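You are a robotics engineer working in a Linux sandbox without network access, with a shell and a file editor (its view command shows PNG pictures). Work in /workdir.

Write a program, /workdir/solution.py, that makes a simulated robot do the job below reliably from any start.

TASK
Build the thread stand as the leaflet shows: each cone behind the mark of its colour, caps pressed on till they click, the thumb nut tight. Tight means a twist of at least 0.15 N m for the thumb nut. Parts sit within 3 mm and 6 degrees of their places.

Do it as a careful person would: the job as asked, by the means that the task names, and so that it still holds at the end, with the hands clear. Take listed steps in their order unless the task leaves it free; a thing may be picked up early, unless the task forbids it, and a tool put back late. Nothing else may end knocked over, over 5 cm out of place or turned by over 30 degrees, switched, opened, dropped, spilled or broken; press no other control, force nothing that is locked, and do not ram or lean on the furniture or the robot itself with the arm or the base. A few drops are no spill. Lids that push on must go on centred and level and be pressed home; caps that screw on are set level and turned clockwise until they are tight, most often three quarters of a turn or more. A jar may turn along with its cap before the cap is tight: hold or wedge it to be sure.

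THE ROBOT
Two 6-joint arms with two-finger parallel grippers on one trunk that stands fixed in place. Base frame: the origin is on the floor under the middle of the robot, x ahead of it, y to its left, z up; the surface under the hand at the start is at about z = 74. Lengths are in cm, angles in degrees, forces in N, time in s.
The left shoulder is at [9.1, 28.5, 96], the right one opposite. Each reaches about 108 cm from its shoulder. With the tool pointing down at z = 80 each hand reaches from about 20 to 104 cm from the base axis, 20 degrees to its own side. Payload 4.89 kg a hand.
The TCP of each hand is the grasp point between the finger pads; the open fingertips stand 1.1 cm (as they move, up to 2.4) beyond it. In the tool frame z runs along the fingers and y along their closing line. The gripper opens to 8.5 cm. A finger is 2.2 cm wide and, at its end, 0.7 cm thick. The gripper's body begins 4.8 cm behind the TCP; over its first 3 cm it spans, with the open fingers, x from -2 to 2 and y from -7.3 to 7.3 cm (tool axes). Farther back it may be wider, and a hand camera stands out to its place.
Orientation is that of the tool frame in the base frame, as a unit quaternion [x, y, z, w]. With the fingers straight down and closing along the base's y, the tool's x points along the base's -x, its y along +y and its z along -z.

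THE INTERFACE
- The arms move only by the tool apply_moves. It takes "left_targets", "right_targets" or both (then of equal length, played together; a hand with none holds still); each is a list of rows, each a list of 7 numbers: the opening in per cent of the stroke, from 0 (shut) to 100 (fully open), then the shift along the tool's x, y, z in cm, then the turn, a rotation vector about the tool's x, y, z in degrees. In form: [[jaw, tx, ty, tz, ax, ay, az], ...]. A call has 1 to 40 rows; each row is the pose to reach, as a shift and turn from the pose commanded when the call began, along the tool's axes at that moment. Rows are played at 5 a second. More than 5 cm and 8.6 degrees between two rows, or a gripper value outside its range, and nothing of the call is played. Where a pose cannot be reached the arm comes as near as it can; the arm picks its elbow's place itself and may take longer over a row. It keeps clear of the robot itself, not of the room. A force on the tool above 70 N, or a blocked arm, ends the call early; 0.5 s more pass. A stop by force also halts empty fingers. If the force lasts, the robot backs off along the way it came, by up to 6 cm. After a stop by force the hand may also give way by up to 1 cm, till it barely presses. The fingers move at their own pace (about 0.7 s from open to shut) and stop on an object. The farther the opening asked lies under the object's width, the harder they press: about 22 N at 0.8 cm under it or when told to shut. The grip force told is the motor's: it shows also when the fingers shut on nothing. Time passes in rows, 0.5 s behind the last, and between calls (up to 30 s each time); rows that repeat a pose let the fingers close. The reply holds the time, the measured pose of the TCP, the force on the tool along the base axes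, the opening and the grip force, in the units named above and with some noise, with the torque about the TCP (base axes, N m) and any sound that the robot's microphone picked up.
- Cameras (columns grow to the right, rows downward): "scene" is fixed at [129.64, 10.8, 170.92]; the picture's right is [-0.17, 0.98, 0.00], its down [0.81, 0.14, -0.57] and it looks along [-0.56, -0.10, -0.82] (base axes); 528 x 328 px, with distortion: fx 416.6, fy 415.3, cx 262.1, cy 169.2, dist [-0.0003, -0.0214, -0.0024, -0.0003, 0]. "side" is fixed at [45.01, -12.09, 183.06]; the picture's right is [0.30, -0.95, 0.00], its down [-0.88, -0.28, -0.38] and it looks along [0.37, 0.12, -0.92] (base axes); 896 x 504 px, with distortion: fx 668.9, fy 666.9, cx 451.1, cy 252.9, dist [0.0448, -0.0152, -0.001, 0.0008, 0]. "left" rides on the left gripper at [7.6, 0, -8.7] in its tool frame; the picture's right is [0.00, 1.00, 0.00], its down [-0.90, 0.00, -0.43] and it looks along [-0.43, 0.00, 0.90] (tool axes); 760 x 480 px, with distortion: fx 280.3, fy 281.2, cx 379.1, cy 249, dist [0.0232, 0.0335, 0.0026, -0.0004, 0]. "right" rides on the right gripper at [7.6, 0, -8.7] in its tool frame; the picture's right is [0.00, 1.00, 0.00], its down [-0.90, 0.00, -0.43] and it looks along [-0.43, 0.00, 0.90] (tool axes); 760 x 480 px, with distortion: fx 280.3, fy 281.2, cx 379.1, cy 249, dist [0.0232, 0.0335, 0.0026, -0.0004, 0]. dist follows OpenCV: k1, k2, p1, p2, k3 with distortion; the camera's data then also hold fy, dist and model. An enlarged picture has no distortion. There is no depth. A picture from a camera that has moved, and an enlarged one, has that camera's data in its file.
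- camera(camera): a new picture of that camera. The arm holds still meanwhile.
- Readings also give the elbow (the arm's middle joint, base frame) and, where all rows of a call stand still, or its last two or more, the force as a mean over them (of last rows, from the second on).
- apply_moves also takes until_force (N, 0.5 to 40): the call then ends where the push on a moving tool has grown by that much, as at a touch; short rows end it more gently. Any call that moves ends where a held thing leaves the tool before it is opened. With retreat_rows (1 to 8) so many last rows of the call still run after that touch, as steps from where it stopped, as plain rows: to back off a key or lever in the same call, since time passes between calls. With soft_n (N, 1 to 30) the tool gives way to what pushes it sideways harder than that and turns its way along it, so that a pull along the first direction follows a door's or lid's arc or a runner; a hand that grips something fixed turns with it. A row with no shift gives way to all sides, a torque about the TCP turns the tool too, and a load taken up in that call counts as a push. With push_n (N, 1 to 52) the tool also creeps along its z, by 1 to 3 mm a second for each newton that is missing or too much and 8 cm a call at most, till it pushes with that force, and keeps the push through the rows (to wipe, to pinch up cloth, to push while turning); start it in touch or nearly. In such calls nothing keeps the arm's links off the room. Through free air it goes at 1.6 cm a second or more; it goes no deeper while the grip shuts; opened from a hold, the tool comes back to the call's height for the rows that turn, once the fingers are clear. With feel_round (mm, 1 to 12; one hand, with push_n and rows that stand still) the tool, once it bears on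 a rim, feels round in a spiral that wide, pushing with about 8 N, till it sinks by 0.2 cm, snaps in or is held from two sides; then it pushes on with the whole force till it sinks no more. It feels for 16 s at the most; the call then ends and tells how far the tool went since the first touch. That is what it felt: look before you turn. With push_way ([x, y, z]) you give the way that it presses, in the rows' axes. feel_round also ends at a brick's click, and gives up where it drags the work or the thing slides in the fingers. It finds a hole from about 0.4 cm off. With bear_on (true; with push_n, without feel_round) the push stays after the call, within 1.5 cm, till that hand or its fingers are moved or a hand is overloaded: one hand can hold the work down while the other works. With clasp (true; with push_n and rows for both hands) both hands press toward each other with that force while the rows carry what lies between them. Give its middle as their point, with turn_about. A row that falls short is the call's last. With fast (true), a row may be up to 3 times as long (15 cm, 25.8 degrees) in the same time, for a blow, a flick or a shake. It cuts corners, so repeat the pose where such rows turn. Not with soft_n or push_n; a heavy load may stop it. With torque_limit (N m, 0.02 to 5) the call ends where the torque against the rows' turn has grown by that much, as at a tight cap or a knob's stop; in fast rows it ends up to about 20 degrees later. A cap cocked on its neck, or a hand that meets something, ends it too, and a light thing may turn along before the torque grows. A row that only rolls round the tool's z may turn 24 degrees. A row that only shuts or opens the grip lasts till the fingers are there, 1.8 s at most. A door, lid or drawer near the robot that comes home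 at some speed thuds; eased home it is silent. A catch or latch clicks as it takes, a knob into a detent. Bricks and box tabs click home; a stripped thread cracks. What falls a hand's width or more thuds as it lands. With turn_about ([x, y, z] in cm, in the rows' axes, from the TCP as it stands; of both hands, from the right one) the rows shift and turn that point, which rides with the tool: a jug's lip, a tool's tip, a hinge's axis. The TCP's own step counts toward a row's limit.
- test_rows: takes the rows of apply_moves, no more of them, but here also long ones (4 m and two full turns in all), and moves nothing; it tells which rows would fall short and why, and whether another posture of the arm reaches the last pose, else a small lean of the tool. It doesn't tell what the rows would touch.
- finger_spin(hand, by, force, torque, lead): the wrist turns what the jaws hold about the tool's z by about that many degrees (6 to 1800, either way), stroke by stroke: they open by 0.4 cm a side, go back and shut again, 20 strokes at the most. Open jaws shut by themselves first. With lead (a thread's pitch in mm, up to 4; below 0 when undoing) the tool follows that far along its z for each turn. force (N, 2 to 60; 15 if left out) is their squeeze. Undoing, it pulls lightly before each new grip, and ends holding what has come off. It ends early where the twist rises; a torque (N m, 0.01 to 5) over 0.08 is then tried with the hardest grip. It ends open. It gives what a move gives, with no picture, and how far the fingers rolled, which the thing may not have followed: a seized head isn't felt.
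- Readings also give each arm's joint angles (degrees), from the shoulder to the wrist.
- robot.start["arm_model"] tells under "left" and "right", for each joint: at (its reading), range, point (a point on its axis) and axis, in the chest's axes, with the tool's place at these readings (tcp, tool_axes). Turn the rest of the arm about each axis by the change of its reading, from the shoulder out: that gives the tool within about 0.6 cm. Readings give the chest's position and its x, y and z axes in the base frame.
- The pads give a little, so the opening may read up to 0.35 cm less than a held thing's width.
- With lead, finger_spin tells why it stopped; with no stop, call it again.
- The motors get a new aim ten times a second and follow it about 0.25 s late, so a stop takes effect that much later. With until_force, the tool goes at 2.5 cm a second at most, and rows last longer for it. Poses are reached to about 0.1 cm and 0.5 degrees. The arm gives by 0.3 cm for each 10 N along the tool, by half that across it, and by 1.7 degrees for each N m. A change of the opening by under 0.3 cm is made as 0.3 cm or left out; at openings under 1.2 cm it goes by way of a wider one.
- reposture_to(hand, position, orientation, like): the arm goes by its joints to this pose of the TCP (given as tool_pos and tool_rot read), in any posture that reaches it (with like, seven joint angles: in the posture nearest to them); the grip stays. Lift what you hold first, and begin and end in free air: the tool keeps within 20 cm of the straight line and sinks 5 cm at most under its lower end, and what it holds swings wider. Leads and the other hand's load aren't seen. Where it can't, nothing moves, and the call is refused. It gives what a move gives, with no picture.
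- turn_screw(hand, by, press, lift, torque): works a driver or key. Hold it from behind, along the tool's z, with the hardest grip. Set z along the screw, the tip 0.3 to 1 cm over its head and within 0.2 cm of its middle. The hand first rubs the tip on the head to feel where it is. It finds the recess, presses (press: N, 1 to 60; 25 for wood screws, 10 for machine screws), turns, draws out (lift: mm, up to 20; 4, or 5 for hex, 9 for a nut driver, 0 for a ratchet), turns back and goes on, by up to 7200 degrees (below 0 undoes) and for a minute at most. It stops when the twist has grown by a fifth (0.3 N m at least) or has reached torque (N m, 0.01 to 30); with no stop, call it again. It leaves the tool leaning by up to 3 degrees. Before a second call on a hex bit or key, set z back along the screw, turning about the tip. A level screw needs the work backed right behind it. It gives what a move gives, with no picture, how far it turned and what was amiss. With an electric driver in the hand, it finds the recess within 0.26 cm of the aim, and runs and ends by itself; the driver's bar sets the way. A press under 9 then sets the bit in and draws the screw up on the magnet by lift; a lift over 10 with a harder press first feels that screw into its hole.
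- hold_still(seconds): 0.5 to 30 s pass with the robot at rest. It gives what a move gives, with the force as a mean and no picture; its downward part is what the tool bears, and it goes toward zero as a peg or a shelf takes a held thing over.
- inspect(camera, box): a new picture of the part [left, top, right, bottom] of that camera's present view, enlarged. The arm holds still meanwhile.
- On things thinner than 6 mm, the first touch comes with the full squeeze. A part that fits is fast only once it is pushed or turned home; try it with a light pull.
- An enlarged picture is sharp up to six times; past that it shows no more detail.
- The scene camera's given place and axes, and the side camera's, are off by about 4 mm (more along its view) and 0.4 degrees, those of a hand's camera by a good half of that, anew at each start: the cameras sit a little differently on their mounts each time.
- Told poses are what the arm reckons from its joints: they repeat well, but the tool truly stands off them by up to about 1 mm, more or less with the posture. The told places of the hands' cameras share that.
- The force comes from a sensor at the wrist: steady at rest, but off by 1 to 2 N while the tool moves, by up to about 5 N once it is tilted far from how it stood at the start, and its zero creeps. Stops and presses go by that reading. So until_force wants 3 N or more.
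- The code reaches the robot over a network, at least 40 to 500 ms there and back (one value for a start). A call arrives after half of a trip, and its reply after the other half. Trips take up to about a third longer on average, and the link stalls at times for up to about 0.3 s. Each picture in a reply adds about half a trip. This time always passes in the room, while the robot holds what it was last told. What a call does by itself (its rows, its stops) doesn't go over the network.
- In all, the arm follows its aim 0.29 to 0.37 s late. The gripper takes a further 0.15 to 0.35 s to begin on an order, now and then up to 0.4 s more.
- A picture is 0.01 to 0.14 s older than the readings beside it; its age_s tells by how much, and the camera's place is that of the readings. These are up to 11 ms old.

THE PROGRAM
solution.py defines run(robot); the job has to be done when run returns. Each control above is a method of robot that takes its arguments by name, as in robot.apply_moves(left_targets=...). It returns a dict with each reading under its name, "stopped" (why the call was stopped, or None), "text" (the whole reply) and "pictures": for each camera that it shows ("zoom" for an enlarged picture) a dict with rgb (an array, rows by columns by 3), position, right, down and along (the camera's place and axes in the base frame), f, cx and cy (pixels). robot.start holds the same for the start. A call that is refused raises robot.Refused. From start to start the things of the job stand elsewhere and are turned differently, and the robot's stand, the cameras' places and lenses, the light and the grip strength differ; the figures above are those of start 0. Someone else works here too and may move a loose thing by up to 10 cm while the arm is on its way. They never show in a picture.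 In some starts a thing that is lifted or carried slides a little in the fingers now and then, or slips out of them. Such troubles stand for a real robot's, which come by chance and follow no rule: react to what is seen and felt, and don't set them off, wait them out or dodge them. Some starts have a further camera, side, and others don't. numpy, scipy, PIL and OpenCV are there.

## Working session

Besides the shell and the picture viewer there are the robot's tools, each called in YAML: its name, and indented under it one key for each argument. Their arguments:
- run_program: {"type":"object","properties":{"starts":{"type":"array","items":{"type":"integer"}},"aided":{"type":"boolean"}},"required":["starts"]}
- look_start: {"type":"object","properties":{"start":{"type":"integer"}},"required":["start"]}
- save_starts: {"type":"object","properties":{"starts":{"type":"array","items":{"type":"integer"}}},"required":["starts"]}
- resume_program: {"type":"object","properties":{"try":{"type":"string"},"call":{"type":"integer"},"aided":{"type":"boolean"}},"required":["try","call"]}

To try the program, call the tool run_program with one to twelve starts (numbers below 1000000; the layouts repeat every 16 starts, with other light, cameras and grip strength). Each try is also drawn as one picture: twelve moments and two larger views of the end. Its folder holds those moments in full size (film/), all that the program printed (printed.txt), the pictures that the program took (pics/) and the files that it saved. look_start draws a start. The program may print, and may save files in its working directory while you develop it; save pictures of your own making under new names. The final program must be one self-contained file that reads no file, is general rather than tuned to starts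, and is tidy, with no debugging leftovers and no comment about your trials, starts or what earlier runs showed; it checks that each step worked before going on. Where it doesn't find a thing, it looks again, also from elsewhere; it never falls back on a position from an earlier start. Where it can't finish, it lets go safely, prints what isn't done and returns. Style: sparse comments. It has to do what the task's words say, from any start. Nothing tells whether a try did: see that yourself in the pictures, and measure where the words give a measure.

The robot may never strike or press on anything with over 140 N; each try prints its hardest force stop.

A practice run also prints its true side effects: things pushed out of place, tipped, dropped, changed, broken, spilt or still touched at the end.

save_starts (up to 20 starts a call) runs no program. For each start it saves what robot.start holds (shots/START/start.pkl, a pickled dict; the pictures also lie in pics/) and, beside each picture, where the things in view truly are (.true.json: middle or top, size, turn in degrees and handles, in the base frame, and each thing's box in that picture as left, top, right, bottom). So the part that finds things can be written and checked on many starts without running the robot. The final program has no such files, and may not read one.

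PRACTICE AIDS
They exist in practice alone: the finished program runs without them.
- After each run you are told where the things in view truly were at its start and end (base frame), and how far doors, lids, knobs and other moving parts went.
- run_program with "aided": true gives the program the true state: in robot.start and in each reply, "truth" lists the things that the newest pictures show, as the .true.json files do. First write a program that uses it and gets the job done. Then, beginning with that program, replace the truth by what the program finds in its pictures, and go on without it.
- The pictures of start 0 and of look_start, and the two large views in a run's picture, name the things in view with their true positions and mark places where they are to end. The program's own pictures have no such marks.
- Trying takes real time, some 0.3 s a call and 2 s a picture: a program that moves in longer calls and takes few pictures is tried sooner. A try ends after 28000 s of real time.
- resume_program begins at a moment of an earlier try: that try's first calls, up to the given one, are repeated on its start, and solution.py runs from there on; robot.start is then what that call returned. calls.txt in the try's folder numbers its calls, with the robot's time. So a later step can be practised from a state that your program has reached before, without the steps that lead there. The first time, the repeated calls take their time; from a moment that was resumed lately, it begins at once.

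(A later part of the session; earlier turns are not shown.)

```bash
cd /workdir; python3 -c "
import json,glob,pickle,os
for s in range(16):
    st=pickle.load(open(f'shots/{s}/start.pkl','rb'))
    print('==',s,list(st['pictures']), st['left_tool_pos'], st['right_tool_pos'], st['left_tool_rot'], st['right_tool_rot'], st['chest position'])
    for c in ('scene','side'):
        if c in st['pictures']: 
            p=st['pictures'][c]; print('  ',c,p['position'],p['along'],p['rgb'].shape,p['f'])
    p=st['pictures']['left']; print('  left',p['rgb'].shape,p['f'],p['dist'])
    t=json.load(open(f'shots/{s}/pics/000_scene.true.json'))['things']
    for a in t: print('   ',a['name'],a['centre'],a['size'],a['yaw'],a['tilt'],a['foot_top_z'])
" | head -150
```

```text
== 0 ['scene', 'right', 'left', 'side'] [67.5, 42.21, 108.73] [59.59, -14.41, 111.39] [0.001, 1.0, -0.001, 0.001] [0.0, 1.0, 0.0, 0.0] [0.0, 0.01, 96.0]
   scene [129.64  10.8  170.92] [-0.5625 -0.0997 -0.8208] (328, 528, 3) 416.6
   side [ 45.01 -12.09 183.06] [ 0.3659  0.1163 -0.9234] (504, 896, 3) 668.9
  left (480, 760, 3) 280.3 [ 0.0232  0.0335  0.0026 -0.0004  0.    ]
    thread stand base [90.4, -6.1, 79.1] [31.0, 11.8, 10.2] -91.0 0 [74.0, 84.1]
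    cone cup [71.2, 19.0, 75.1] [5.8, 5.8, 1.4] -82.0 0 [74.4, 75.8]
    cone holder [70.2, 26.8, 75.9] [3.0, 2.9, 3.0] -82.0 0 [74.4, 77.4]
    yellow overlocker cone [89.3, -32.5, 77.9] [4.8, 4.8, 7.0] -93.0 0 [74.4, 81.4]
    cone cup [79.7, 28.0, 75.1] [5.8, 5.8, 1.4] -82.0 0 [74.4, 75.8]
    cone holder [80.7, 20.2, 75.9] [3.0, 2.9, 3.0] -82.0 0 [74.4, 77.4]
    red overlocker cone [90.2, 21.5, 77.9] [4.8, 4.8, 7.0] -82.0 0 [74.4, 81.4]
    cone cup [70.1, -31.4, 75.1] [5.8, 5.8, 1.4] -93.0 0 [74.4, 75.8]
    cone holder [79.7, -32.0, 75.9] [3.0, 2.9, 3.0] -93.0 0 [74.4, 77.4]
    green overlocker cone [88.3, -48.3, 77.9] [4.8, 4.8, 7.0] -93.0 0 [74.4, 81.4]
    cone cup [79.2, -39.8, 75.1] [5.8, 5.8, 1.4] -93.0 0 [74.4, 75.8]
    cone holder [69.6, -39.3, 75.9] [3.0, 2.9, 3.0] -93.0 0 [74.4, 77.4]
    blue overlocker cone [88.2, 37.1, 77.9] [4.8, 4.8, 7.0] -82.0 0 [74.4, 81.4]
    square mast [66.0, -7.1, 75.0] [1.2, 1.2, 19.7] 44.0 90 [74.4, 75.6]
    thread guide [71.7, -6.8, 75.1] [26.0, 8.7, 1.4] 95.0 0 [74.4, 75.8]
    cone cap [78.6, 35.9, 75.4] [3.2, 3.2, 2.0] -82.0 0 [74.4, 76.4]
== 1 ['scene', 'right', 'left', 'side'] [58.31, 28.09, 108.6] [53.36, -17.2, 105.16] [0.0, 1.0, -0.001, 0.001] [0.001, 1.0, 0.0, 0.0] [-0.01, -0.01, 96.01]
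   scene [ 46.04 -51.29 168.52] [ 0.3201  0.4715 -0.8218] (328, 528, 3) 336.2
   side [ 38.63  11.18 214.17] [ 0.298  -0.0869 -0.9506] (504, 896, 3) 668.9
  left (480, 760, 3) 280.3 [ 0.0232  0.0335  0.0026 -0.0004  0.    ]
    thread stand base [87.8, -5.4, 79.1] [31.0, 11.8, 10.2] -91.0 0 [74.0, 84.1]
    cone cup [71.4, 16.6, 75.1] [5.8, 5.8, 1.4] -90.0 0 [74.4, 75.8]
    cone holder [71.4, 24.5, 75.9] [3.0, 2.9, 3.0] -90.0 0 [74.4, 77.4]
    yellow overlocker cone [88.9, -29.2, 77.9] [4.8, 4.8, 7.0] -92.0 0 [74.4, 81.4]
    cone cup [81.0, 24.5, 75.1] [5.8, 5.8, 1.4] -90.0 0 [74.4, 75.8]
    cone holder [81.0, 16.6, 75.9] [3.0, 2.9, 3.0] -90.0 0 [74.4, 77.4]
    red overlocker cone [90.6, 16.6, 77.9] [4.8, 4.8, 7.0] -90.0 0 [74.4, 81.4]
    cone cup [69.7, -28.6, 75.1] [5.8, 5.8, 1.4] -92.0 0 [74.4, 75.8]
    cone holder [79.3, -28.9, 75.9] [3.0, 2.9, 3.0] -92.0 0 [74.4, 77.4]
    green overlocker cone [88.4, -45.0, 77.9] [4.8, 4.8, 7.0] -92.0 0 [74.4, 81.4]
    cone cup [79.1, -36.8, 75.1] [5.8, 5.8, 1.4] -92.0 0 [74.4, 75.8]
    cone holder [69.5, -36.5, 75.9] [3.0, 2.9, 3.0] -92.0 0 [74.4, 77.4]
    blue overlocker cone [90.6, 32.4, 77.9] [4.8, 4.8, 7.0] -90.0 0 [74.4, 81.4]
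    square mast [67.9, -5.9, 75.0] [1.2, 1.2, 19.7] 38.0 90 [74.4, 75.6]
    thread guide [73.5, -6.0, 75.1] [26.0, 8.7, 1.4] 90.0 0 [74.4, 75.8]
    cone cap [81.0, 32.4, 75.4] [3.2, 3.2, 2.0] -90.0 0 [74.4, 76.4]
== 2 ['scene', 'right', 'left', 'side'] [64.69, 27.52, 102.47] [58.65, -29.43, 102.01] [0.0, 1.0, 0.0, 0.0] [0.0, 1.0, 0.001, 0.0] [-0.01, 0.0, 96.0]
   scene [122.63  32.01 158.32] [-0.4988 -0.3908 -0.7736] (328, 528, 3) 371.5
   side [ 49.3  -84.99 151.15] [ 0.3647  0.6365 -0.6796] (504, 896, 3) 497.6
  left (480, 760, 3) 280.3 [ 0.0232  0.0335  0.0026 -0.0004  0.    ]
    thread stand base [87.8, -16.2, 79.1] [31.0, 11.8, 10.2] -89.0 0 [74.0, 84.1]
    cone cup [70.0, 8.0, 75.1] [5.8, 5.8, 1.4] -87.0 0 [74.4, 75.8]
    cone holder [69.6, 15.9, 75.9] [3.0, 2.9, 3.0] -87.0 0 [74.4, 77.4]
    yellow overlocker cone [89.8, -42.3, 77.9] [4.8, 4.8, 7.0] -99.0 0 [74.4, 81.4]
    cone cup [79.2, 16.3, 75.1] [5.8, 5.8, 1.4] -87.0 0 [74.4, 75.8]
    cone holder [79.6, 8.4, 75.9] [3.0, 2.9, 3.0] -87.0 0 [74.4, 77.4]
    red overlocker cone [89.1, 8.9, 77.9] [4.8, 4.8, 7.0] -87.0 0 [74.4, 81.4]
    cone cup [70.8, -39.3, 75.1] [5.8, 5.8, 1.4] -99.0 0 [74.4, 75.8]
    cone holder [80.3, -40.8, 75.9] [3.0, 2.9, 3.0] -99.0 0 [74.4, 77.4]
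    green overlocker cone [87.3, -57.9, 77.9] [4.8, 4.8, 7.0] -99.0 0 [74.4, 81.4]
    cone cup [79.1, -48.6, 75.1] [5.8, 5.8, 1.4] -99.0 0 [74.4, 75.8]
    cone holder [69.6, -47.1, 75.9] [3.0, 2.9, 3.0] -99.0 0 [74.4, 77.4]
    blue overlocker cone [88.4, 24.7, 77.9] [4.8, 4.8, 7.0] -87.0 0 [74.4, 81.4]
    square mast [66.8, -15.5, 75.0] [1.2, 1.2, 19.7] 41.0 90 [74.4, 75.6]
    thread guide [72.5, -15.4, 75.1] [26.0, 8.7, 1.4] 92.0 0 [74.4, 75.8]
    cone cap [78.8, 24.2, 75.4] [3.2, 3.2, 2.0] -87.0 0 [74.4, 76.4]
== 3 ['scene', 'right', 'left', 'side'] [51.83, 21.4, 112.55] [53.59, -16.48, 110.25] [0.002, 1.0, -0.001, -0.001] [0.001, 1.0, 0.001, 0.001] [0.01, 0.01, 95.98]
   scene [ 43.67 -82.35 147.  ] [ 0.4533  0.6473 -0.6127] (328, 528, 3) 381.5
   side [ 48.41   8.23 182.64] [ 0.3256 -0.0924 -0.941 ] (504, 896, 3) 668.9
  left (480, 760, 3) 280.3 [ 0.0232  0.0335  0.0026 -0.0004  0.    ]
    thread stand base [92.8, -11.7, 79.1] [31.0, 11.8, 10.2] -93.0 0 [74.0, 84.1]
    cone cup [74.5, 15.5, 75.1] [5.8, 5.8, 1.4] -92.0 0 [74.4, 75.8]
    cone holder [74.8, 23.4, 75.9] [3.0, 2.9, 3.0] -92.0 0 [74.4, 77.4]
    yellow overlocker cone [95.5, -36.9, 77.9] [4.8, 4.8, 7.0] -88.0 0 [74.4, 81.4]
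    cone cup [84.4, 23.1, 75.1] [5.8, 5.8, 1.4] -92.0 0 [74.4, 75.8]
    cone holder [84.1, 15.2, 75.9] [3.0, 2.9, 3.0] -92.0 0 [74.4, 77.4]
    red overlocker cone [93.7, 15.0, 77.9] [4.8, 4.8, 7.0] -92.0 0 [74.4, 81.4]
    cone cup [76.3, -37.5, 75.1] [5.8, 5.8, 1.4] -88.0 0 [74.4, 75.8]
    cone holder [85.9, -37.2, 75.9] [3.0, 2.9, 3.0] -88.0 0 [74.4, 77.4]
    green overlocker cone [95.9, -52.7, 77.9] [4.8, 4.8, 7.0] -88.0 0 [74.4, 81.4]
    cone cup [86.1, -45.1, 75.1] [5.8, 5.8, 1.4] -88.0 0 [74.4, 75.8]
    cone holder [76.5, -45.4, 75.9] [3.0, 2.9, 3.0] -88.0 0 [74.4, 77.4]
    blue overlocker cone [94.2, 30.8, 77.9] [4.8, 4.8, 7.0] -92.0 0 [74.4, 81.4]
    square mast [71.1, -13.4, 75.0] [1.2, 1.2, 19.7] 37.0 90 [74.4, 75.6]
    thread guide [76.7, -13.7, 75.1] [26.0, 8.7, 1.4] 89.0 0 [74.4, 75.8]
    cone cap [84.6, 31.0, 75.4] [3.2, 3.2, 2.0] -92.0 0 [74.4, 76.4]
== 4 ['scene', 'right', 'left', 'side'] [57.43, 35.09, 105.14] [53.8, -15.63, 110.32] [0.0, 1.0, 0.0, -0.001] [0.001, 1.0, 0.001, 0.0] [-0.01, 0.0, 96.01]
   scene [ 55.12  73.67 146.95] [ 0.3116 -0.6586 -0.685 ] (328, 528, 3) 340.9
   side [ 92.88   3.7  186.45] [-0.2081 -0.0186 -0.9779] (504, 896, 3) 668.9
  left (480, 760, 3) 280.3 [ 0.0232  0.0335  0.0026 -0.0004  0.    ]
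    thread stand base [89.1, -0.7, 79.1] [31.0, 11.8, 10.2] -94.0 0 [74.0, 84.1]
    cone cup [69.9, 26.7, 75.1] [5.8, 5.8, 1.4] -97.0 0 [74.4, 75.8]
    cone holder [70.8, 34.6, 75.9] [3.0, 2.9, 3.0] -97.0 0 [74.4, 77.4]
    yellow overlocker cone [88.4, -27.5, 77.9] [4.8, 4.8, 7.0] -94.0 0 [74.4, 81.4]
    cone cup [80.3, 33.5, 75.1] [5.8, 5.8, 1.4] -97.0 0 [74.4, 75.8]
    cone holder [79.4, 25.6, 75.9] [3.0, 2.9, 3.0] -97.0 0 [74.4, 77.4]
    red overlocker cone [89.0, 24.5, 77.9] [4.8, 4.8, 7.0] -97.0 0 [74.4, 81.4]
    cone cup [69.3, -26.1, 75.1] [5.8, 5.8, 1.4] -94.0 0 [74.4, 75.8]
    cone holder [78.9, -26.8, 75.9] [3.0, 2.9, 3.0] -94.0 0 [74.4, 77.4]
    green overlocker cone [87.3, -43.3, 77.9] [4.8, 4.8, 7.0] -94.0 0 [74.4, 81.4]
    cone cup [78.3, -34.7, 75.1] [5.8, 5.8, 1.4] -94.0 0 [74.4, 75.8]
    cone holder [68.7, -34.0, 75.9] [3.0, 2.9, 3.0] -94.0 0 [74.4, 77.4]
    blue overlocker cone [90.8, 40.2, 77.9] [4.8, 4.8, 7.0] -97.0 0 [74.4, 81.4]
    square mast [67.0, -0.7, 75.0] [1.2, 1.2, 19.7] 42.0 90 [74.4, 75.6]
    thread guide [72.7, -0.5, 75.1] [26.0, 8.7, 1.4] 94.0 0 [74.4, 75.8]
    cone cap [81.2, 41.3, 75.4] [3.2, 3.2, 2.0] -97.0 0 [74.4, 76.4]
== 5 ['scene', 'right', 'left', 'side'] [51.96, 29.92, 102.93] [62.9, -19.48, 109.93] [0.0, 1.0, 0.0, 0.0] [0.001, 1.0, 0.0, 0.0] [-0.01, -0.01, 96.0]
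   scene [ 11.36 -85.94 163.85] [ 0.5051  0.5823 -0.6371] (328, 528, 3) 452.1
   side [ 47.81   6.09 182.44] [ 0.3208 -0.0166 -0.947 ] (504, 896, 3) 668.9
  left (480, 760, 3) 280.3 [ 0.0232  0.0335  0.0026 -0.0004  0.    ]
    thread stand base [89.3, -1.4, 79.1] [31.0, 11.8, 10.2] -85.0 0 [74.0, 84.1]
    cone cup [68.8, 26.3, 75.1] [5.8, 5.8, 1.4] -98.0 0 [74.4, 75.8]
    cone holder [69.9, 34.1, 75.9] [3.0, 2.9, 3.0] -98.0 0 [74.4, 77.4]
    yellow overlocker cone [89.1, -25.6, 77.9] [4.8, 4.8, 7.0] -92.0 0 [74.4, 81.4]
    cone cup [79.4, 32.7, 75.1] [5.8, 5.8, 1.4] -98.0 0 [74.4, 75.8]
    cone holder [78.3, 24.9, 75.9] [3.0, 2.9, 3.0] -98.0 0 [74.4, 77.4]
    red overlocker cone [87.8, 23.5, 77.9] [4.8, 4.8, 7.0] -98.0 0 [74.4, 81.4]
    cone cup [69.9, -24.8, 75.1] [5.8, 5.8, 1.4] -92.0 0 [74.4, 75.8]
    cone holder [79.5, -25.2, 75.9] [3.0, 2.9, 3.0] -92.0 0 [74.4, 77.4]
    green overlocker cone [88.5, -41.3, 77.9] [4.8, 4.8, 7.0] -92.0 0 [74.4, 81.4]
    cone cup [79.2, -33.1, 75.1] [5.8, 5.8, 1.4] -92.0 0 [74.4, 75.8]
    cone holder [69.6, -32.7, 75.9] [3.0, 2.9, 3.0] -92.0 0 [74.4, 77.4]
    blue overlocker cone [90.1, 39.1, 77.9] [4.8, 4.8, 7.0] -98.0 0 [74.4, 81.4]
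    square mast [67.6, 0.4, 75.0] [1.2, 1.2, 19.7] 38.0 90 [74.4, 75.6]
    thread guide [73.3, 0.1, 75.1] [26.0, 8.7, 1.4] 89.0 0 [74.4, 75.8]
    cone cap [80.6, 40.5, 75.4] [3.2, 3.2, 2.0] -98.0 0 [74.4, 76.4]
== 6 ['scene', 'right', 'left', 'side'] [55.45, 35.25, 111.27] [52.7, -19.0, 108.4] [0.001, 1.0, 0.0, 0.0] [0.0, 1.0, 0.0, 0.0] [-0.01, 0.0, 95.98]
   scene [ 41.39 -56.86 163.59] [ 0.4399  0.4675 -0.7668] (328, 528, 3) 362.2
   side [ 33.42 -23.91 213.72] [ 0.3349  0.1592 -0.9287] (504, 896, 3) 668.9
  left (480, 760, 3) 280.3 [ 0.0232  0.0335  0.0026 -0.0004  0.    ]
    thread stand base [87.6, -6.4, 79.1] [31.0, 11.8, 10.2] -91.0 0 [74.0, 84.1]
    cone cup [69.2, 20.6, 75.1] [5.8, 5.8, 1.4] -94.0 0 [74.4, 75.8]
    cone holder [69.8, 28.5, 75.9] [3.0, 2.9, 3.0] -94.0 0 [74.4, 77.4]
    yellow overlocker cone [88.9, -29.7, 77.9] [4.8, 4.8, 7.0] -94.0 0 [74.4, 81.4]
    cone cup [79.4, 27.8, 75.1] [5.8, 5.8, 1.4] -94.0 0 [74.4, 75.8]
    cone holder [78.8, 19.9, 75.9] [3.0, 2.9, 3.0] -94.0 0 [74.4, 77.4]
    red overlocker cone [88.4, 19.2, 77.9] [4.8, 4.8, 7.0] -94.0 0 [74.4, 81.4]
    cone cup [69.8, -28.5, 75.1] [5.8, 5.8, 1.4] -94.0 0 [74.4, 75.8]
    cone holder [79.4, -29.1, 75.9] [3.0, 2.9, 3.0] -94.0 0 [74.4, 77.4]
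    green overlocker cone [87.9, -45.4, 77.9] [4.8, 4.8, 7.0] -94.0 0 [74.4, 81.4]
    cone cup [78.9, -36.9, 75.1] [5.8, 5.8, 1.4] -94.0 0 [74.4, 75.8]
    cone holder [69.3, -36.3, 75.9] [3.0, 2.9, 3.0] -94.0 0 [74.4, 77.4]
    blue overlocker cone [89.6, 34.9, 77.9] [4.8, 4.8, 7.0] -94.0 0 [74.4, 81.4]
    square mast [65.9, -4.3, 75.0] [1.2, 1.2, 19.7] 34.0 90 [74.4, 75.6]
    thread guide [71.5, -4.9, 75.1] [26.0, 8.7, 1.4] 85.0 0 [74.4, 75.8]
    cone cap [80.0, 35.7, 75.4] [3.2, 3.2, 2.0] -94.0 0 [74.4, 76.4]
== 7 ['scene', 'right', 'left', 'side'] [64.28, 35.89, 103.49] [53.83, -15.71, 105.49] [0.001, 1.0, 0.0, 0.0] [0.001, 1.0, 0.0, 0.0] [0.0, -0.01, 95.99]
   scene [ 53.8  -59.67 168.87] [ 0.2458  0.488  -0.8375] (328, 528, 3) 309.6
   side [ 39.54  -2.79 216.85] [ 0.2733 -0.0278 -0.9615] (504, 896, 3) 668.9
  left (480, 760, 3) 280.3 [ 0.0232  0.0335  0.0026 -0.0004  0.    ]
    thread stand base [90.0, -11.5, 79.1] [31.0, 11.8, 10.2] -90.0 0 [74.0, 84.1]
    cone cup [68.5, 13.2, 75.1] [5.8, 5.8, 1.4] -87.0 0 [74.4, 75.8]
    cone holder [68.1, 21.1, 75.9] [3.0, 2.9, 3.0] -87.0 0 [74.4, 77.4]
    yellow overlocker cone [87.6, -35.2, 77.9] [4.8, 4.8, 7.0] -87.0 0 [74.4, 81.4]
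    cone cup [77.7, 21.6, 75.1] [5.8, 5.8, 1.4] -87.0 0 [74.4, 75.8]
    cone holder [78.1, 13.7, 75.9] [3.0, 2.9, 3.0] -87.0 0 [74.4, 77.4]Traceback (most recent call last):
  File "<string>", line 11, in <module>
    for a in t: print('   ',a['name'],a['centre'],a['size'],a['yaw'],a['tilt'],a['foot_top_z'])
                ~~~~~^^^^^^^^^^^^^^^^^^^^^^^^^^^^^^^^^^^^^^^^^^^^^^^^^^^^^^^^^^^^^^^^^^^^^^^^^^
BrokenPipeError: [Errno 32] Broken pipe
```

```bash
cd /workdir; mkdir -p v; python3 -c "
from PIL import Image
im=Image.open('shots/0/pics/000_side.png'); im.crop((390,10,710,300)).resize((1280,1160),Image.LANCZOS).save('v/a.png')
W=Image.new('RGB',(528*4,328*4))
for s in range(16):
    W.paste(Image.open(f'shots/{s}/pics/000_scene.png').resize((528,328)),((s%4)*528,(s//4)*328))
W.save('v/b.png')
"
```

```text
(no output)
```

View /workdir/v/a.png

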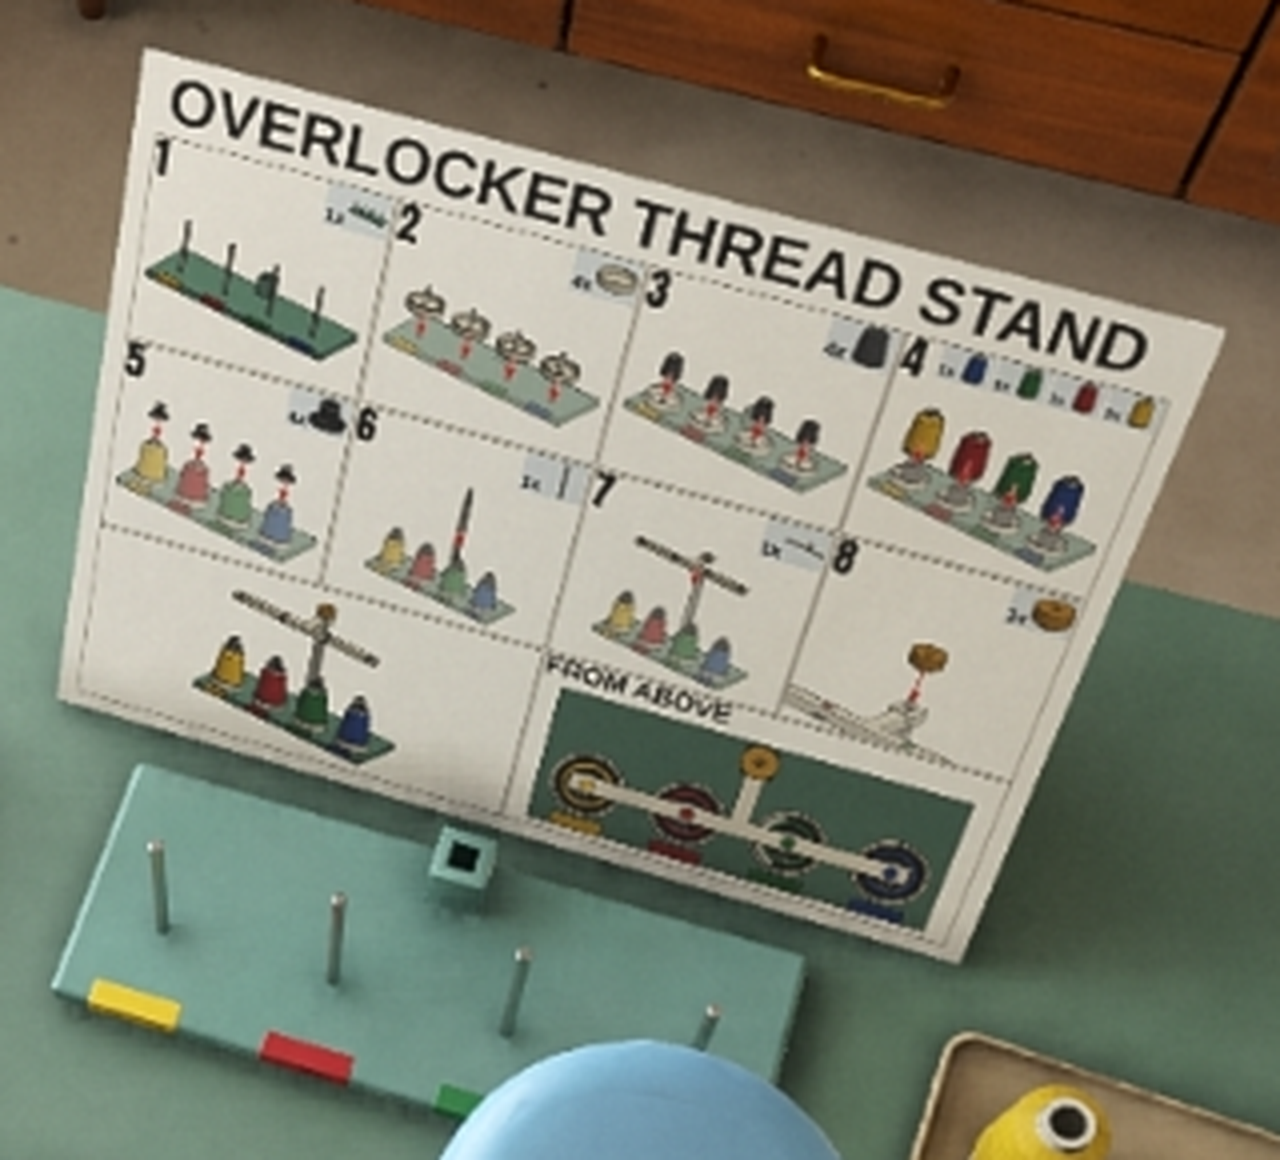

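View /workdir/v/b.png

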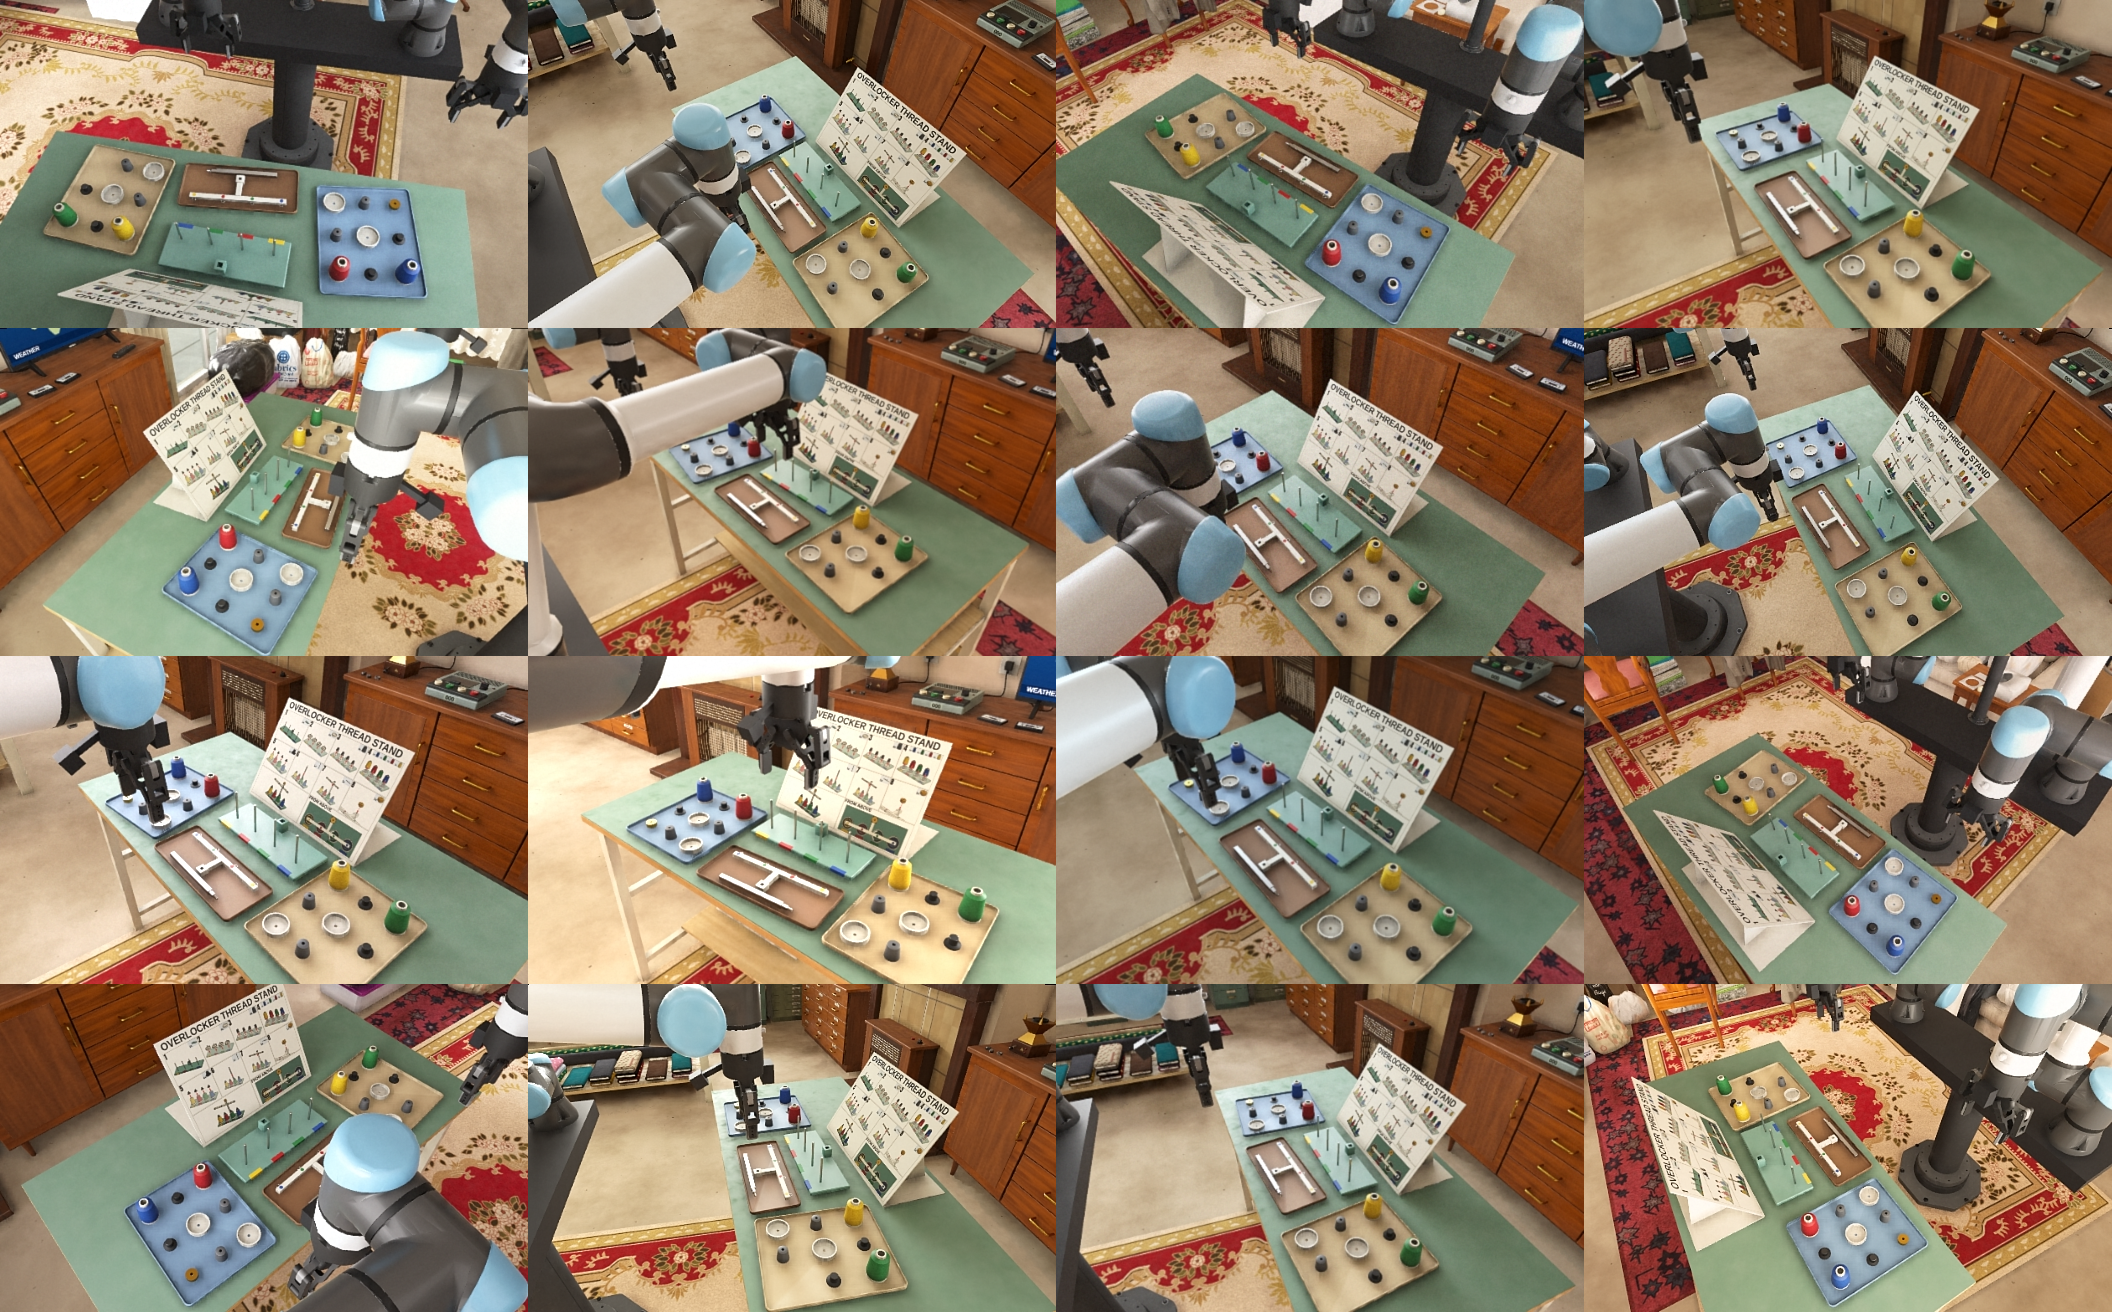

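```bash
cd /workdir; cat > solution.py <<'EOF'
import numpy as np, pickle
from scipy.spatial.transform import Rotation as Rot

DOWN = np.array([[-1.,0,0],[0,1,0],[0,0,-1]])
def Rz(a): return Rot.from_euler('z',a,degrees=True).as_matrix()
def Ry(a): return Rot.from_euler('y',a,degrees=True).as_matrix()

class Arm:
    def __init__(s, robot, side):
        s.r, s.side = robot, side
        s.p = np.array(robot.start[side+'_tool_pos'],float)
        s.R = Rot.from_quat(robot.start[side+'_tool_rot']).as_matrix()
        s.jaw=100
    def go(s,p,R=None,jaw=None,**kw):
        R = s.R if R is None else R
        jaw = s.jaw if jaw is None else jaw
        d = s.R.T@(np.array(p,float)-s.p); w = Rot.from_matrix(s.R.T@R).as_rotvec(degrees=True)
        n = int(max(1,np.ceil(np.linalg.norm(d)/4),np.ceil(np.linalg.norm(w)/8)))
        rows=[[jaw,*(d*k/n),*(w*k/n)] for k in range(1,n+1)]
        rows+= [rows[-1]]*2
        rep = s.r.apply_moves(**{s.side+'_targets':[[float(v) for v in r] for r in rows]},**kw)
        s.p=np.array(p,float); s.R=R; s.jaw=jaw
        print(s.side,'goal',p,'got',rep[s.side+'_tool_pos'],rep[s.side+'_tool_rot'],rep['stopped'], list(rep['pictures']), rep['clock'])
        return rep

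def proj(pic,P):
    d=np.array(P)-pic['position']
    return np.array([pic['cx']+pic['f']*(d@pic['right'])/(d@pic['along']),pic['cy']+pic['f']*(d@pic['down'])/(d@pic['along'])])

def run(robot):
    out={}
    def zoom(name,cam,P,half):
        pic=robot.camera(camera=cam)['pictures'][cam]
        out[name+'_full']=pic
        u=proj(pic,P)
        box=[int(u[0]-half*1.3),int(u[1]-half),int(u[0]+half*1.3),int(u[1]+half)]
        try:
            r=robot.inspect(camera=cam,box=box)
            out[name]=r['pictures']['zoom']
            print(name,box,r['text'],{k:v for k,v in out[name].items() if k!='rgb'},out[name]['rgb'].shape, r.get('clock'))
        except robot.Refused as e: print(name,box,e)
    L,R=Arm(robot,'left'),Arm(robot,'right')
    print(robot.start.get('truth'))
    r=R.go([60,-45,110],DOWN)
    print(r['text']); print(r.keys())
    for nm,box in (('leaf1',[400,15,560,140]),('leaf2',[540,60,700,180]),('leaf3',[400,120,560,230]),('leaf4',[520,140,680,260]),('base',[395,190,605,310]),('guide',[380,300,580,430])):
        r=robot.inspect(camera='side',box=box); out[nm]=r['pictures']['zoom']
    print(r['text'])
    R.go([70,-7,90],DOWN)
    zoom('mastL','right',[66.5,0,75],50)
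    zoom('mastR','right',[65.5,-14,75],50)
    zoom('hub','right',[69,-7,75],50)
    R.go([82,-7,92],DOWN)
    zoom('socket','right',[94,-6,77],40)
    zoom('pins','right',[88,-6,79],120)
    R.go([70,-35,100],DOWN)
    R.go([77,-39,88],DOWN)
    zoom('cup','right',[79.2,-39.8,75],50)
    zoom('holder','right',[79.7,-32,76],40)
    zoom('cap','right',[79.6,-47.7,76],40)
    zoom('cone','right',[89.3,-32.5,78],70)
    L.go([69,35,86],DOWN)
    zoom('nut','left',[69.1,34.6,75],40)
    pickle.dump(out,open('out.pkl','wb'))
EOF
```

```text
(no output)
```

run_program:
  starts: [0]
  aided: true

```text
start 0: the program ran to its end; ended at 26 s after 32 calls; force stops 0; side effects: none; picture: runs/002_start0/film.png
truly, at the start (base frame, cm): thread stand base middle [90.4, -6.1, 79.1], turned -91.0 degrees; cone cup middle [71.2, 19.0, 75.1], turned -82.0 degrees; cone holder middle [70.2, 26.8, 75.9], turned -82.0 degrees; yellow overlocker cone middle [89.3, -32.5, 77.9], turned -93.0 degrees; cone cup middle [79.7, 28.0, 75.1], turned -82.0 degrees; cone holder middle [80.7, 20.2, 75.9], turned -82.0 degrees; red overlocker cone middle [90.2, 21.5, 77.9], turned -82.0 degrees; cone cup middle [70.1, -31.4, 75.1], turned -93.0 degrees; cone holder middle [79.7, -32.0, 75.9], turned -93.0 degrees; green overlocker cone middle [88.3, -48.3, 77.9], turned -93.0 degrees; cone cup middle [79.2, -39.8, 75.1], turned -93.0 degrees; cone holder middle [69.6, -39.3, 75.9], turned -93.0 degrees; blue overlocker cone middle [88.2, 37.1, 77.9], turned -82.0 degrees; square mast middle [66.0, -7.1, 75.0], turned 44.0 degrees; thread guide middle [71.7, -6.8, 75.1], turned 95.0 degrees; cone cap middle [78.6, 35.9, 75.4], turned -82.0 degrees
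truly, at the end (base frame, cm): thread stand base middle [90.4, -6.1, 79.1], turned -91.0 degrees; cone cup middle [71.2, 19.0, 75.1], turned -82.0 degrees; cone holder middle [70.2, 26.8, 75.9], turned -82.0 degrees; yellow overlocker cone middle [89.3, -32.5, 77.9], turned -93.0 degrees; cone cup middle [79.7, 28.0, 75.1], turned -82.0 degrees; cone holder middle [80.7, 20.2, 75.9], turned -82.0 degrees; red overlocker cone middle [90.2, 21.5, 77.9], turned -82.0 degrees; cone cup middle [70.1, -31.4, 75.1], turned -93.0 degrees; cone holder middle [79.7, -32.0, 75.9], turned -93.0 degrees; green overlocker cone middle [88.3, -48.3, 77.9], turned -93.0 degrees; cone cup middle [79.2, -39.8, 75.1], turned -93.0 degrees; cone holder middle [69.6, -39.3, 75.9], turned -93.0 degrees; blue overlocker cone middle [88.2, 37.1, 77.9], turned -82.0 degrees; square mast middle [66.0, -7.1, 75.0], turned 44.0 degrees; thread guide middle [71.7, -6.8, 75.1], turned 95.0 degrees; cone cap middle [78.6, 35.9, 75.4], turned -82.0 degrees
cx and cy of its own {'position': array([ 74.41,  -6.94, 100.73]), 'right': array([ 0.0022,  1.    , -0.0012]), 'down': array([ 0.9033, -0.0014,  0.4291]), 'along': array([ 0.4291, -0.0021, -0.9033]), 'f': 1697.9, 'cx': 326.2, 'cy': -180.6, 'age_s': 0.042} (479, 760, 3) None
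pins [234, 161, 546, 401] 2.02 times; it has an f, cx and cy of its own {'position': array([ 74.41,  -6.94, 100.73]), 'right': array([ 0.0022,  1.    , -0.0012]), 'down': array([ 0.9033, -0.0014,  0.4292]), 'along': array([ 0.4292, -0.0021, -0.9033]), 'f': 565.9, 'cx': 358.5, 'cy': 177.0, 'age_s': 0.035} (479, 760, 3) None
right goal [70, -35, 100] got [69.96, -34.97, 99.97] [0.0, 1.0, 0.0, 0.0] None [] 17.6
right goal [77, -39, 88] got [77.02, -39.01, 87.91] [0.0, 1.0, 0.0, 0.0] None [] 19.6
cup [305, 193, 435, 293] 4.81 times; it has an f, cx and cy of its own {'position': array([ 69.47, -39.  ,  96.67]), 'right': array([ 0.0025,  1.    , -0.001 ]), 'down': array([ 0.9035, -0.0018,  0.4286]), 'along': array([ 0.4286, -0.0021, -0.9035]), 'f': 1346.9, 'cx': 423.4, 'cy': 268.4, 'age_s': 0.031} (479, 760, 3) None
holder [412, 213, 516, 293] 6.02 times; it has an f, cx and cy of its own {'position': array([ 69.47, -39.  ,  96.67]), 'right': array([ 0.0025,  1.    , -0.001 ]), 'down': array([ 0.9035, -0.0018,  0.4286]), 'along': array([ 0.4286, -0.0021, -0.9035]), 'f': 1686.1, 'cx': -127.8, 'cy': 215.9, 'age_s': 0.034} (479, 760, 3) None
cap [221, 212, 325, 292] 6.02 times; it has an f, cx and cy of its own {'position': array([ 69.47, -39.  ,  96.67]), 'right': array([ 0.0025,  1.    , -0.001 ]), 'down': array([ 0.9035, -0.0018,  0.4286]), 'along': array([ 0.4286, -0.002 , -0.9035]), 'f': 1688.0, 'cx': 1013.1, 'cy': 221.8, 'age_s': 0.036} (479, 760, 3) None
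cone [360, 288, 542, 428] 3.50 times; it has an f, cx and cy of its own {'position': array([ 69.47, -39.  ,  96.67]), 'right': array([ 0.0025,  1.    , -0.001 ]), 'down': array([ 0.9035, -0.0018,  0.4286]), 'along': array([ 0.4286, -0.0021, -0.9035]), 'f': 980.7, 'cx': 131.6, 'cy': -133.6, 'age_s': 0.039} (479, 760, 3) None
left goal [69, 35, 86] got [69.02, 35.1, 85.99] [0.001, 1.0, -0.001, 0.001] None [] 25.2
nut [321, 188, 425, 268] 6.01 times; it has an f, cx and cy of its own {'position': array([61.43, 35.11, 94.73]), 'right': array([ 0.0026,  1.    , -0.0033]), 'down': array([ 9.026e-01, -8.000e-04,  4.306e-01]), 'along': array([ 0.4306, -0.0041, -0.9026]), 'f': 1684.1, 'cx': 416.5, 'cy': 365.1, 'age_s': 0.029} (479, 760, 3) None
```

```bash
cd /workdir; ls -R runs/002_start0 | head -80; cut -c1-600 runs/002_start0/printed.txt | head -60; cat runs/002_start0/calls.txt
```

```text
runs/002_start0:
calls.txt
film
film.png
out.pkl
pics
printed.txt
solution.py

runs/002_start0/film:
00_0s.png
01_0s.png
02_9s.png
03_9s.png
04_14s.png
05_14s.png
06_20s.png
07_20s.png
08_25s.png
09_25s.png
10_26s.png
11_26s.png

runs/002_start0/pics:
000_left.json
000_left.png
000_right.json
000_right.png
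000_scene.json
000_scene.png
000_side.json
000_side.png
002_zoom.json
002_zoom.png
003_zoom.json
003_zoom.png
004_zoom.json
004_zoom.png
005_zoom.json
005_zoom.png
006_zoom.json
006_zoom.png
007_zoom.json
007_zoom.png
010_right.json
010_right.png
011_zoom.json
011_zoom.png
012_right.json
012_right.png
013_zoom.json
013_zoom.png
014_right.json
014_right.png
015_zoom.json
015_zoom.png
017_right.json
017_right.png
018_zoom.json
018_zoom.png
020_right.json
020_right.png
021_zoom.json
021_zoom.png
025_right.json
025_right.png
026_zoom.json
026_zoom.png
027_right.json
027_right.png
028_zoom.json
028_zoom.png
029_right.json
029_right.png
030_zoom.json
030_zoom.png
031_right.json
031_right.png
032_zoom.json
032_zoom.png
[{'name': 'thread stand base', 'centre': [90.4, -6.1, 79.1], 'size': [31.0, 11.8, 10.2], 'yaw': -91.0, 'tilt': 0, 'foot_top_z': [74.0, 84.1]}, {'name': 'cone cup', 'centre': [71.2, 19.0, 75.1], 'size': [5.8, 5.8, 1.4], 'yaw': -82.0, 'tilt': 0, 'foot_top_z': [74.4, 75.8]}, {'name': 'cone holder', 'centre': [70.2, 26.8, 75.9], 'size': [3.0, 2.9, 3.0], 'yaw': -82.0, 'tilt': 0, 'foot_top_z': [74.4, 77.4]}, {'name': 'yellow overlocker cone', 'centre': [89.3, -32.5, 77.9], 'size': [4.8, 4.8, 7.0], 'yaw': -93.0, 'tilt': 0, 'foot_top_z': [74.4, 81.4]}, {'name': 'cone cup', 'centre': [79.7, 28.0, 75.1]
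right goal [60, -45, 110] got [59.99, -45.0, 109.94] [0.0, 1.0, 0.0, 0.0] None [] 2.8
clock: 2.8
left_tool_pos: [67.49, 42.24, 108.73]
left_tool_rot: [0.001, 1.0, -0.001, 0.001]
left_ft_force: [-0.8, 0.0, 0.8]
left_mean force: [-0.77, 0.16, 0.72]
left_wrist_torque: [-0.01, -0.12, -0.01]
left_finger_gap: 8.51
left_finger_force: 0.1
left_joint angles: [-12.9, 15.0, 0.0, 81.1, 96.1, 89.9, -12.9]
left_elbow: [16.91, 43.8, 137.09]
right_tool_pos: [59.99, -45.0, 109.94]
right_tool_rot: [0.0, 1.0, 0.0, 0.0]
right_ft_force: [0.3, 0.8, -0.6]
right_mean force: [0.03, 0.16, -0.35]
right_wrist_torque: [-0.11, 0.06, -0.02]
right_finger_gap: 8.51
right_finger_force: 0.1
right_joint angles: [-17.5, 4.6, 0.0, 91.5, 96.1, 90.0, -17.5]
right_elbow: [9.5, -42.39, 138.39]
right joints allow a turn about the tool's z of: [190.0, -150.0]
chest position: [0.0, -0.0, 96.0]
chest axes: [[1.0, 0.0, 0.0], [0.0, 1.0, 0.0001], [0.0, -0.0001, 1.0]]
dict_keys(['stopped', 'text', 'clock', 'left_tool_pos', 'left_tool_rot', 'left_ft_force', 'left_mean force', 'left_wrist_torque', 'left_finger_gap', 'left_finger_force', 'left_joint angles', 'left_elbow', 'right_tool_pos', 'right_tool_rot', 'right_ft_force', 'right_mean force', 'right_wrist_torque', 'right_finger_gap', 'right_finger_force', 'right_joint angles', 'right_elbow', "right joints allow a turn about the tool's z of", 'chest position', 'chest axes', 'truth', 'pictures'])
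3.89 times; it has an f, cx and cy of its own
right goal [70, -7, 90] got [69.96, -6.95, 89.96] [0.001, 1.0, 0.0, 0.0] None [] 8.8
mastL [398, 120, 528, 220] 4.82 times; it has an f, cx and cy of its own {'position': array([62.39, -6.97, 98.72]), 'right': array([ 0.0024,  1.    , -0.0011]), 'down': array([ 0.9034, -0.0017,  0.4289]), 'along': array([ 0.4289, -0.002 , -0.9034]), 'f': 1352.0, 'cx': -21.7, 'cy': 618.1, 'age_s': 0.042} (479, 760, 3) None
mastR [228, 108, 358, 208] 4.82 times; it has an f, cx and cy of its own {'position': array([62.38, -6.97, 98.72]), 'right': array([ 0.0025,  1.    , -0.0012]), 'down': array([ 0.9034, -0.0017,  0.4289]), 'along': array([ 0.4289, -0.0021, -0.9034]), 'f': 1352.0, 'cx': 791.3, 'cy': 675.0, 'age_s': 0.044} (479, 760, 3) None
hub [314, 150, 444, 250] 4.81 times; it has an f, cx and cy of its own {'position': array([62.39, -6.98, 98.72]), 'right': array([ 0.0025,  1.    , -0.0012]), 'down': array([ 0.9034, -0.0018,  0.4289]), 'along': array([ 0.4289, -0.0021, -0.9034]), 'f': 1346.9, 'cx': 380.1, 'cy': 474.0, 'age_s': 0.047} (479, 760, 3) None
right goal [82, -7, 92] got [81.96, -6.99, 91.95] [0.0, 1.0, 0.0, 0.0] None [] 13.2
socket [336, 279, 440, 359] 6.06 times; it has an f, cx and cy of its own {'position': array([ 74.41,  -6.94, 100.73]), 'right': array([ 0.0022,  1.    , -0.0012]), 'down': array([ 0.9033, -0.0014,  0.4291]), 'along': array([ 0.4291, -0.0021, -0.9033]), 'f': 1697.9, 'cx': 326.2, 'cy': -180.6, 'age_s': 0.042} (479, 760, 3) None
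pins [234, 161, 546, 401] 2.02 times; it has an f, cx and cy of its own {'position': array([ 74.41,  -6.94, 100.73]), 'right': array([ 0.0022,  1.    , -0.0012]), 'down': array([ 0.9033, -0.0014,  0.4292]), 'along': array([ 0.4292, -0.0021, -0.9033]), 'f': 565.9, 'cx': 358.5, 'cy': 177.0, 'age_s': 0.035} (479, 760, 3) None
right goal [70, -35, 100] got [69.96, -34.97, 99.97] [0.0, 1.0, 0.0, 0.0] None [] 17.6
right goal [77, -39, 88] got [77.02, -39.01, 87.91] [0.0, 1.0, 0.0, 0.0] None [] 19.6
cup [305, 193, 435, 293] 4.81 times; it has an f, cx and cy of its own {'position': array([ 69.47, -39.  ,  96.67]), 'right': array([ 0.0025,  1.    , -0.001 ]), 'down': array([ 0.9035, -0.0018,  0.4286]), 'along': array([ 0.4286, -0.0021, -0.9035]), 'f': 1346.9, 'cx': 423.4, 'cy': 268.4, 'age_s': 0.031} (479, 760, 3) None
holder [412, 213, 516, 293] 6.02 times; it has an f, cx and cy of its own {'position': array([ 69.47, -39.  ,  96.67]), 'right': array([ 0.0025,  1.    , -0.001 ]), 'down': array([ 0.9035, -0.0018,  0.4286]), 'along': array([ 0.4286, -0.0021, -0.9035]), 'f': 1686.1, 'cx': -127.8, 'cy': 215.9, 'age_s': 0.034} (479, 760, 3) None
cap [221, 212, 325, 292] 6.02 times; it has an f, cx and cy of its own {'position': array([ 69.47, -39.  ,  96.67]), 'right': array([ 0.0025,  1.    , -0.001 ]), 'down': array([ 0.9035, -0.0018,  0.4286]), 'along': array([ 0.4286, -0.002 , -0.9035]), 'f': 1688.0, 'cx': 1013.1, 'cy': 221.8, 'age_s': 0.036} (479, 760, 3) None
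cone [360, 288, 542, 428] 3.50 times; it has an f, cx and cy of its own {'position': array([ 69.47, -39.  ,  96.67]), 'right': array([ 0.0025,  1.    , -0.001 ]), 'down': array([ 0.9035, -0.0018,  0.4286]), 'along': array([ 0.4286, -0.0021, -0.9035]), 'f': 980.7, 'cx': 131.6, 'cy': -133.6, 'age_s': 0.039} (479, 760, 3) None
left goal [69, 35, 86] got [69.02, 35.1, 85.99] [0.001, 1.0, -0.001, 0.001] None [] 25.2
nut [321, 188, 425, 268] 6.01 times; it has an f, cx and cy of its own {'position': array([61.43, 35.11, 94.73]), 'right': array([ 0.0026,  1.    , -0.0033]), 'down': array([ 9.026e-01, -8.000e-04,  4.306e-01]), 'along': array([ 0.4306, -0.0041, -0.9026]), 'f': 1684.1, 'cx': 416.5, 'cy': 365.1, 'age_s': 0.029} (479, 760, 3) None
1 2.8 s apply_moves
2 3.0 s inspect
3 3.4 s inspect
4 3.8 s inspect
5 4.2 s inspect
6 4.6 s inspect
7 5.0 s inspect
8 8.8 s apply_moves
9 9.1 s camera
10 9.4 s inspect
11 9.8 s camera
12 10.2 s inspect
13 10.6 s camera
14 11.0 s inspect
15 13.2 s apply_moves
16 13.4 s camera
17 13.8 s inspect
18 14.2 s camera
19 14.6 s inspect
20 17.6 s apply_moves
21 19.6 s apply_moves
22 19.9 s camera
23 20.3 s inspect
24 20.6 s camera
25 21.0 s inspect
26 21.4 s camera
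27 21.8 s inspect
28 22.2 s camera
29 22.6 s inspect
30 25.2 s apply_moves
31 25.4 s camera
32 25.8 s inspect
```

```bash
cd /workdir; cat > mont.py <<'EOF'
import sys, pickle, numpy as np
from PIL import Image, ImageDraw
def mont(ims, out, cols=2, size=None, labels=None):
    ims=[Image.fromarray(i) if isinstance(i,np.ndarray) else i for i in ims]
    if size: ims=[i.resize((int(i.width*size),int(i.height*size)),Image.LANCZOS) for i in ims]
    w=max(i.width for i in ims); h=max(i.height for i in ims)
    W=Image.new('RGB',(w*cols,h*((len(ims)+cols-1)//cols)))
    for k,i in enumerate(ims):
        W.paste(i,((k%cols)*w,(k//cols)*h))
        if labels: ImageDraw.Draw(W).text(((k%cols)*w+3,(k//cols)*h+3),str(labels[k]),fill=(255,0,255))
    W.save(out)
if __name__=='__main__':
    mont([Image.open(f).convert('RGB') for f in sys.argv[4:]],sys.argv[1],int(sys.argv[2]),float(sys.argv[3]),[f.split('/')[-1] for f in sys.argv[4:]])
EOF
python3 -c "
from mont import *
o=pickle.load(open('runs/002_start0/out.pkl','rb'))
mont([o[k]['rgb'] for k in ('leaf1','leaf2','leaf3','leaf4','base','guide')],'v/a.png')
mont([o[k]['rgb'] for k in ('mastL','mastR','hub','socket','pins','pins_full')],'v/b.png')
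mont([o[k]['rgb'] for k in ('cup','holder','cap','cone','nut','cup_full')],'v/c.png')
"
```

```text
(no output)
```

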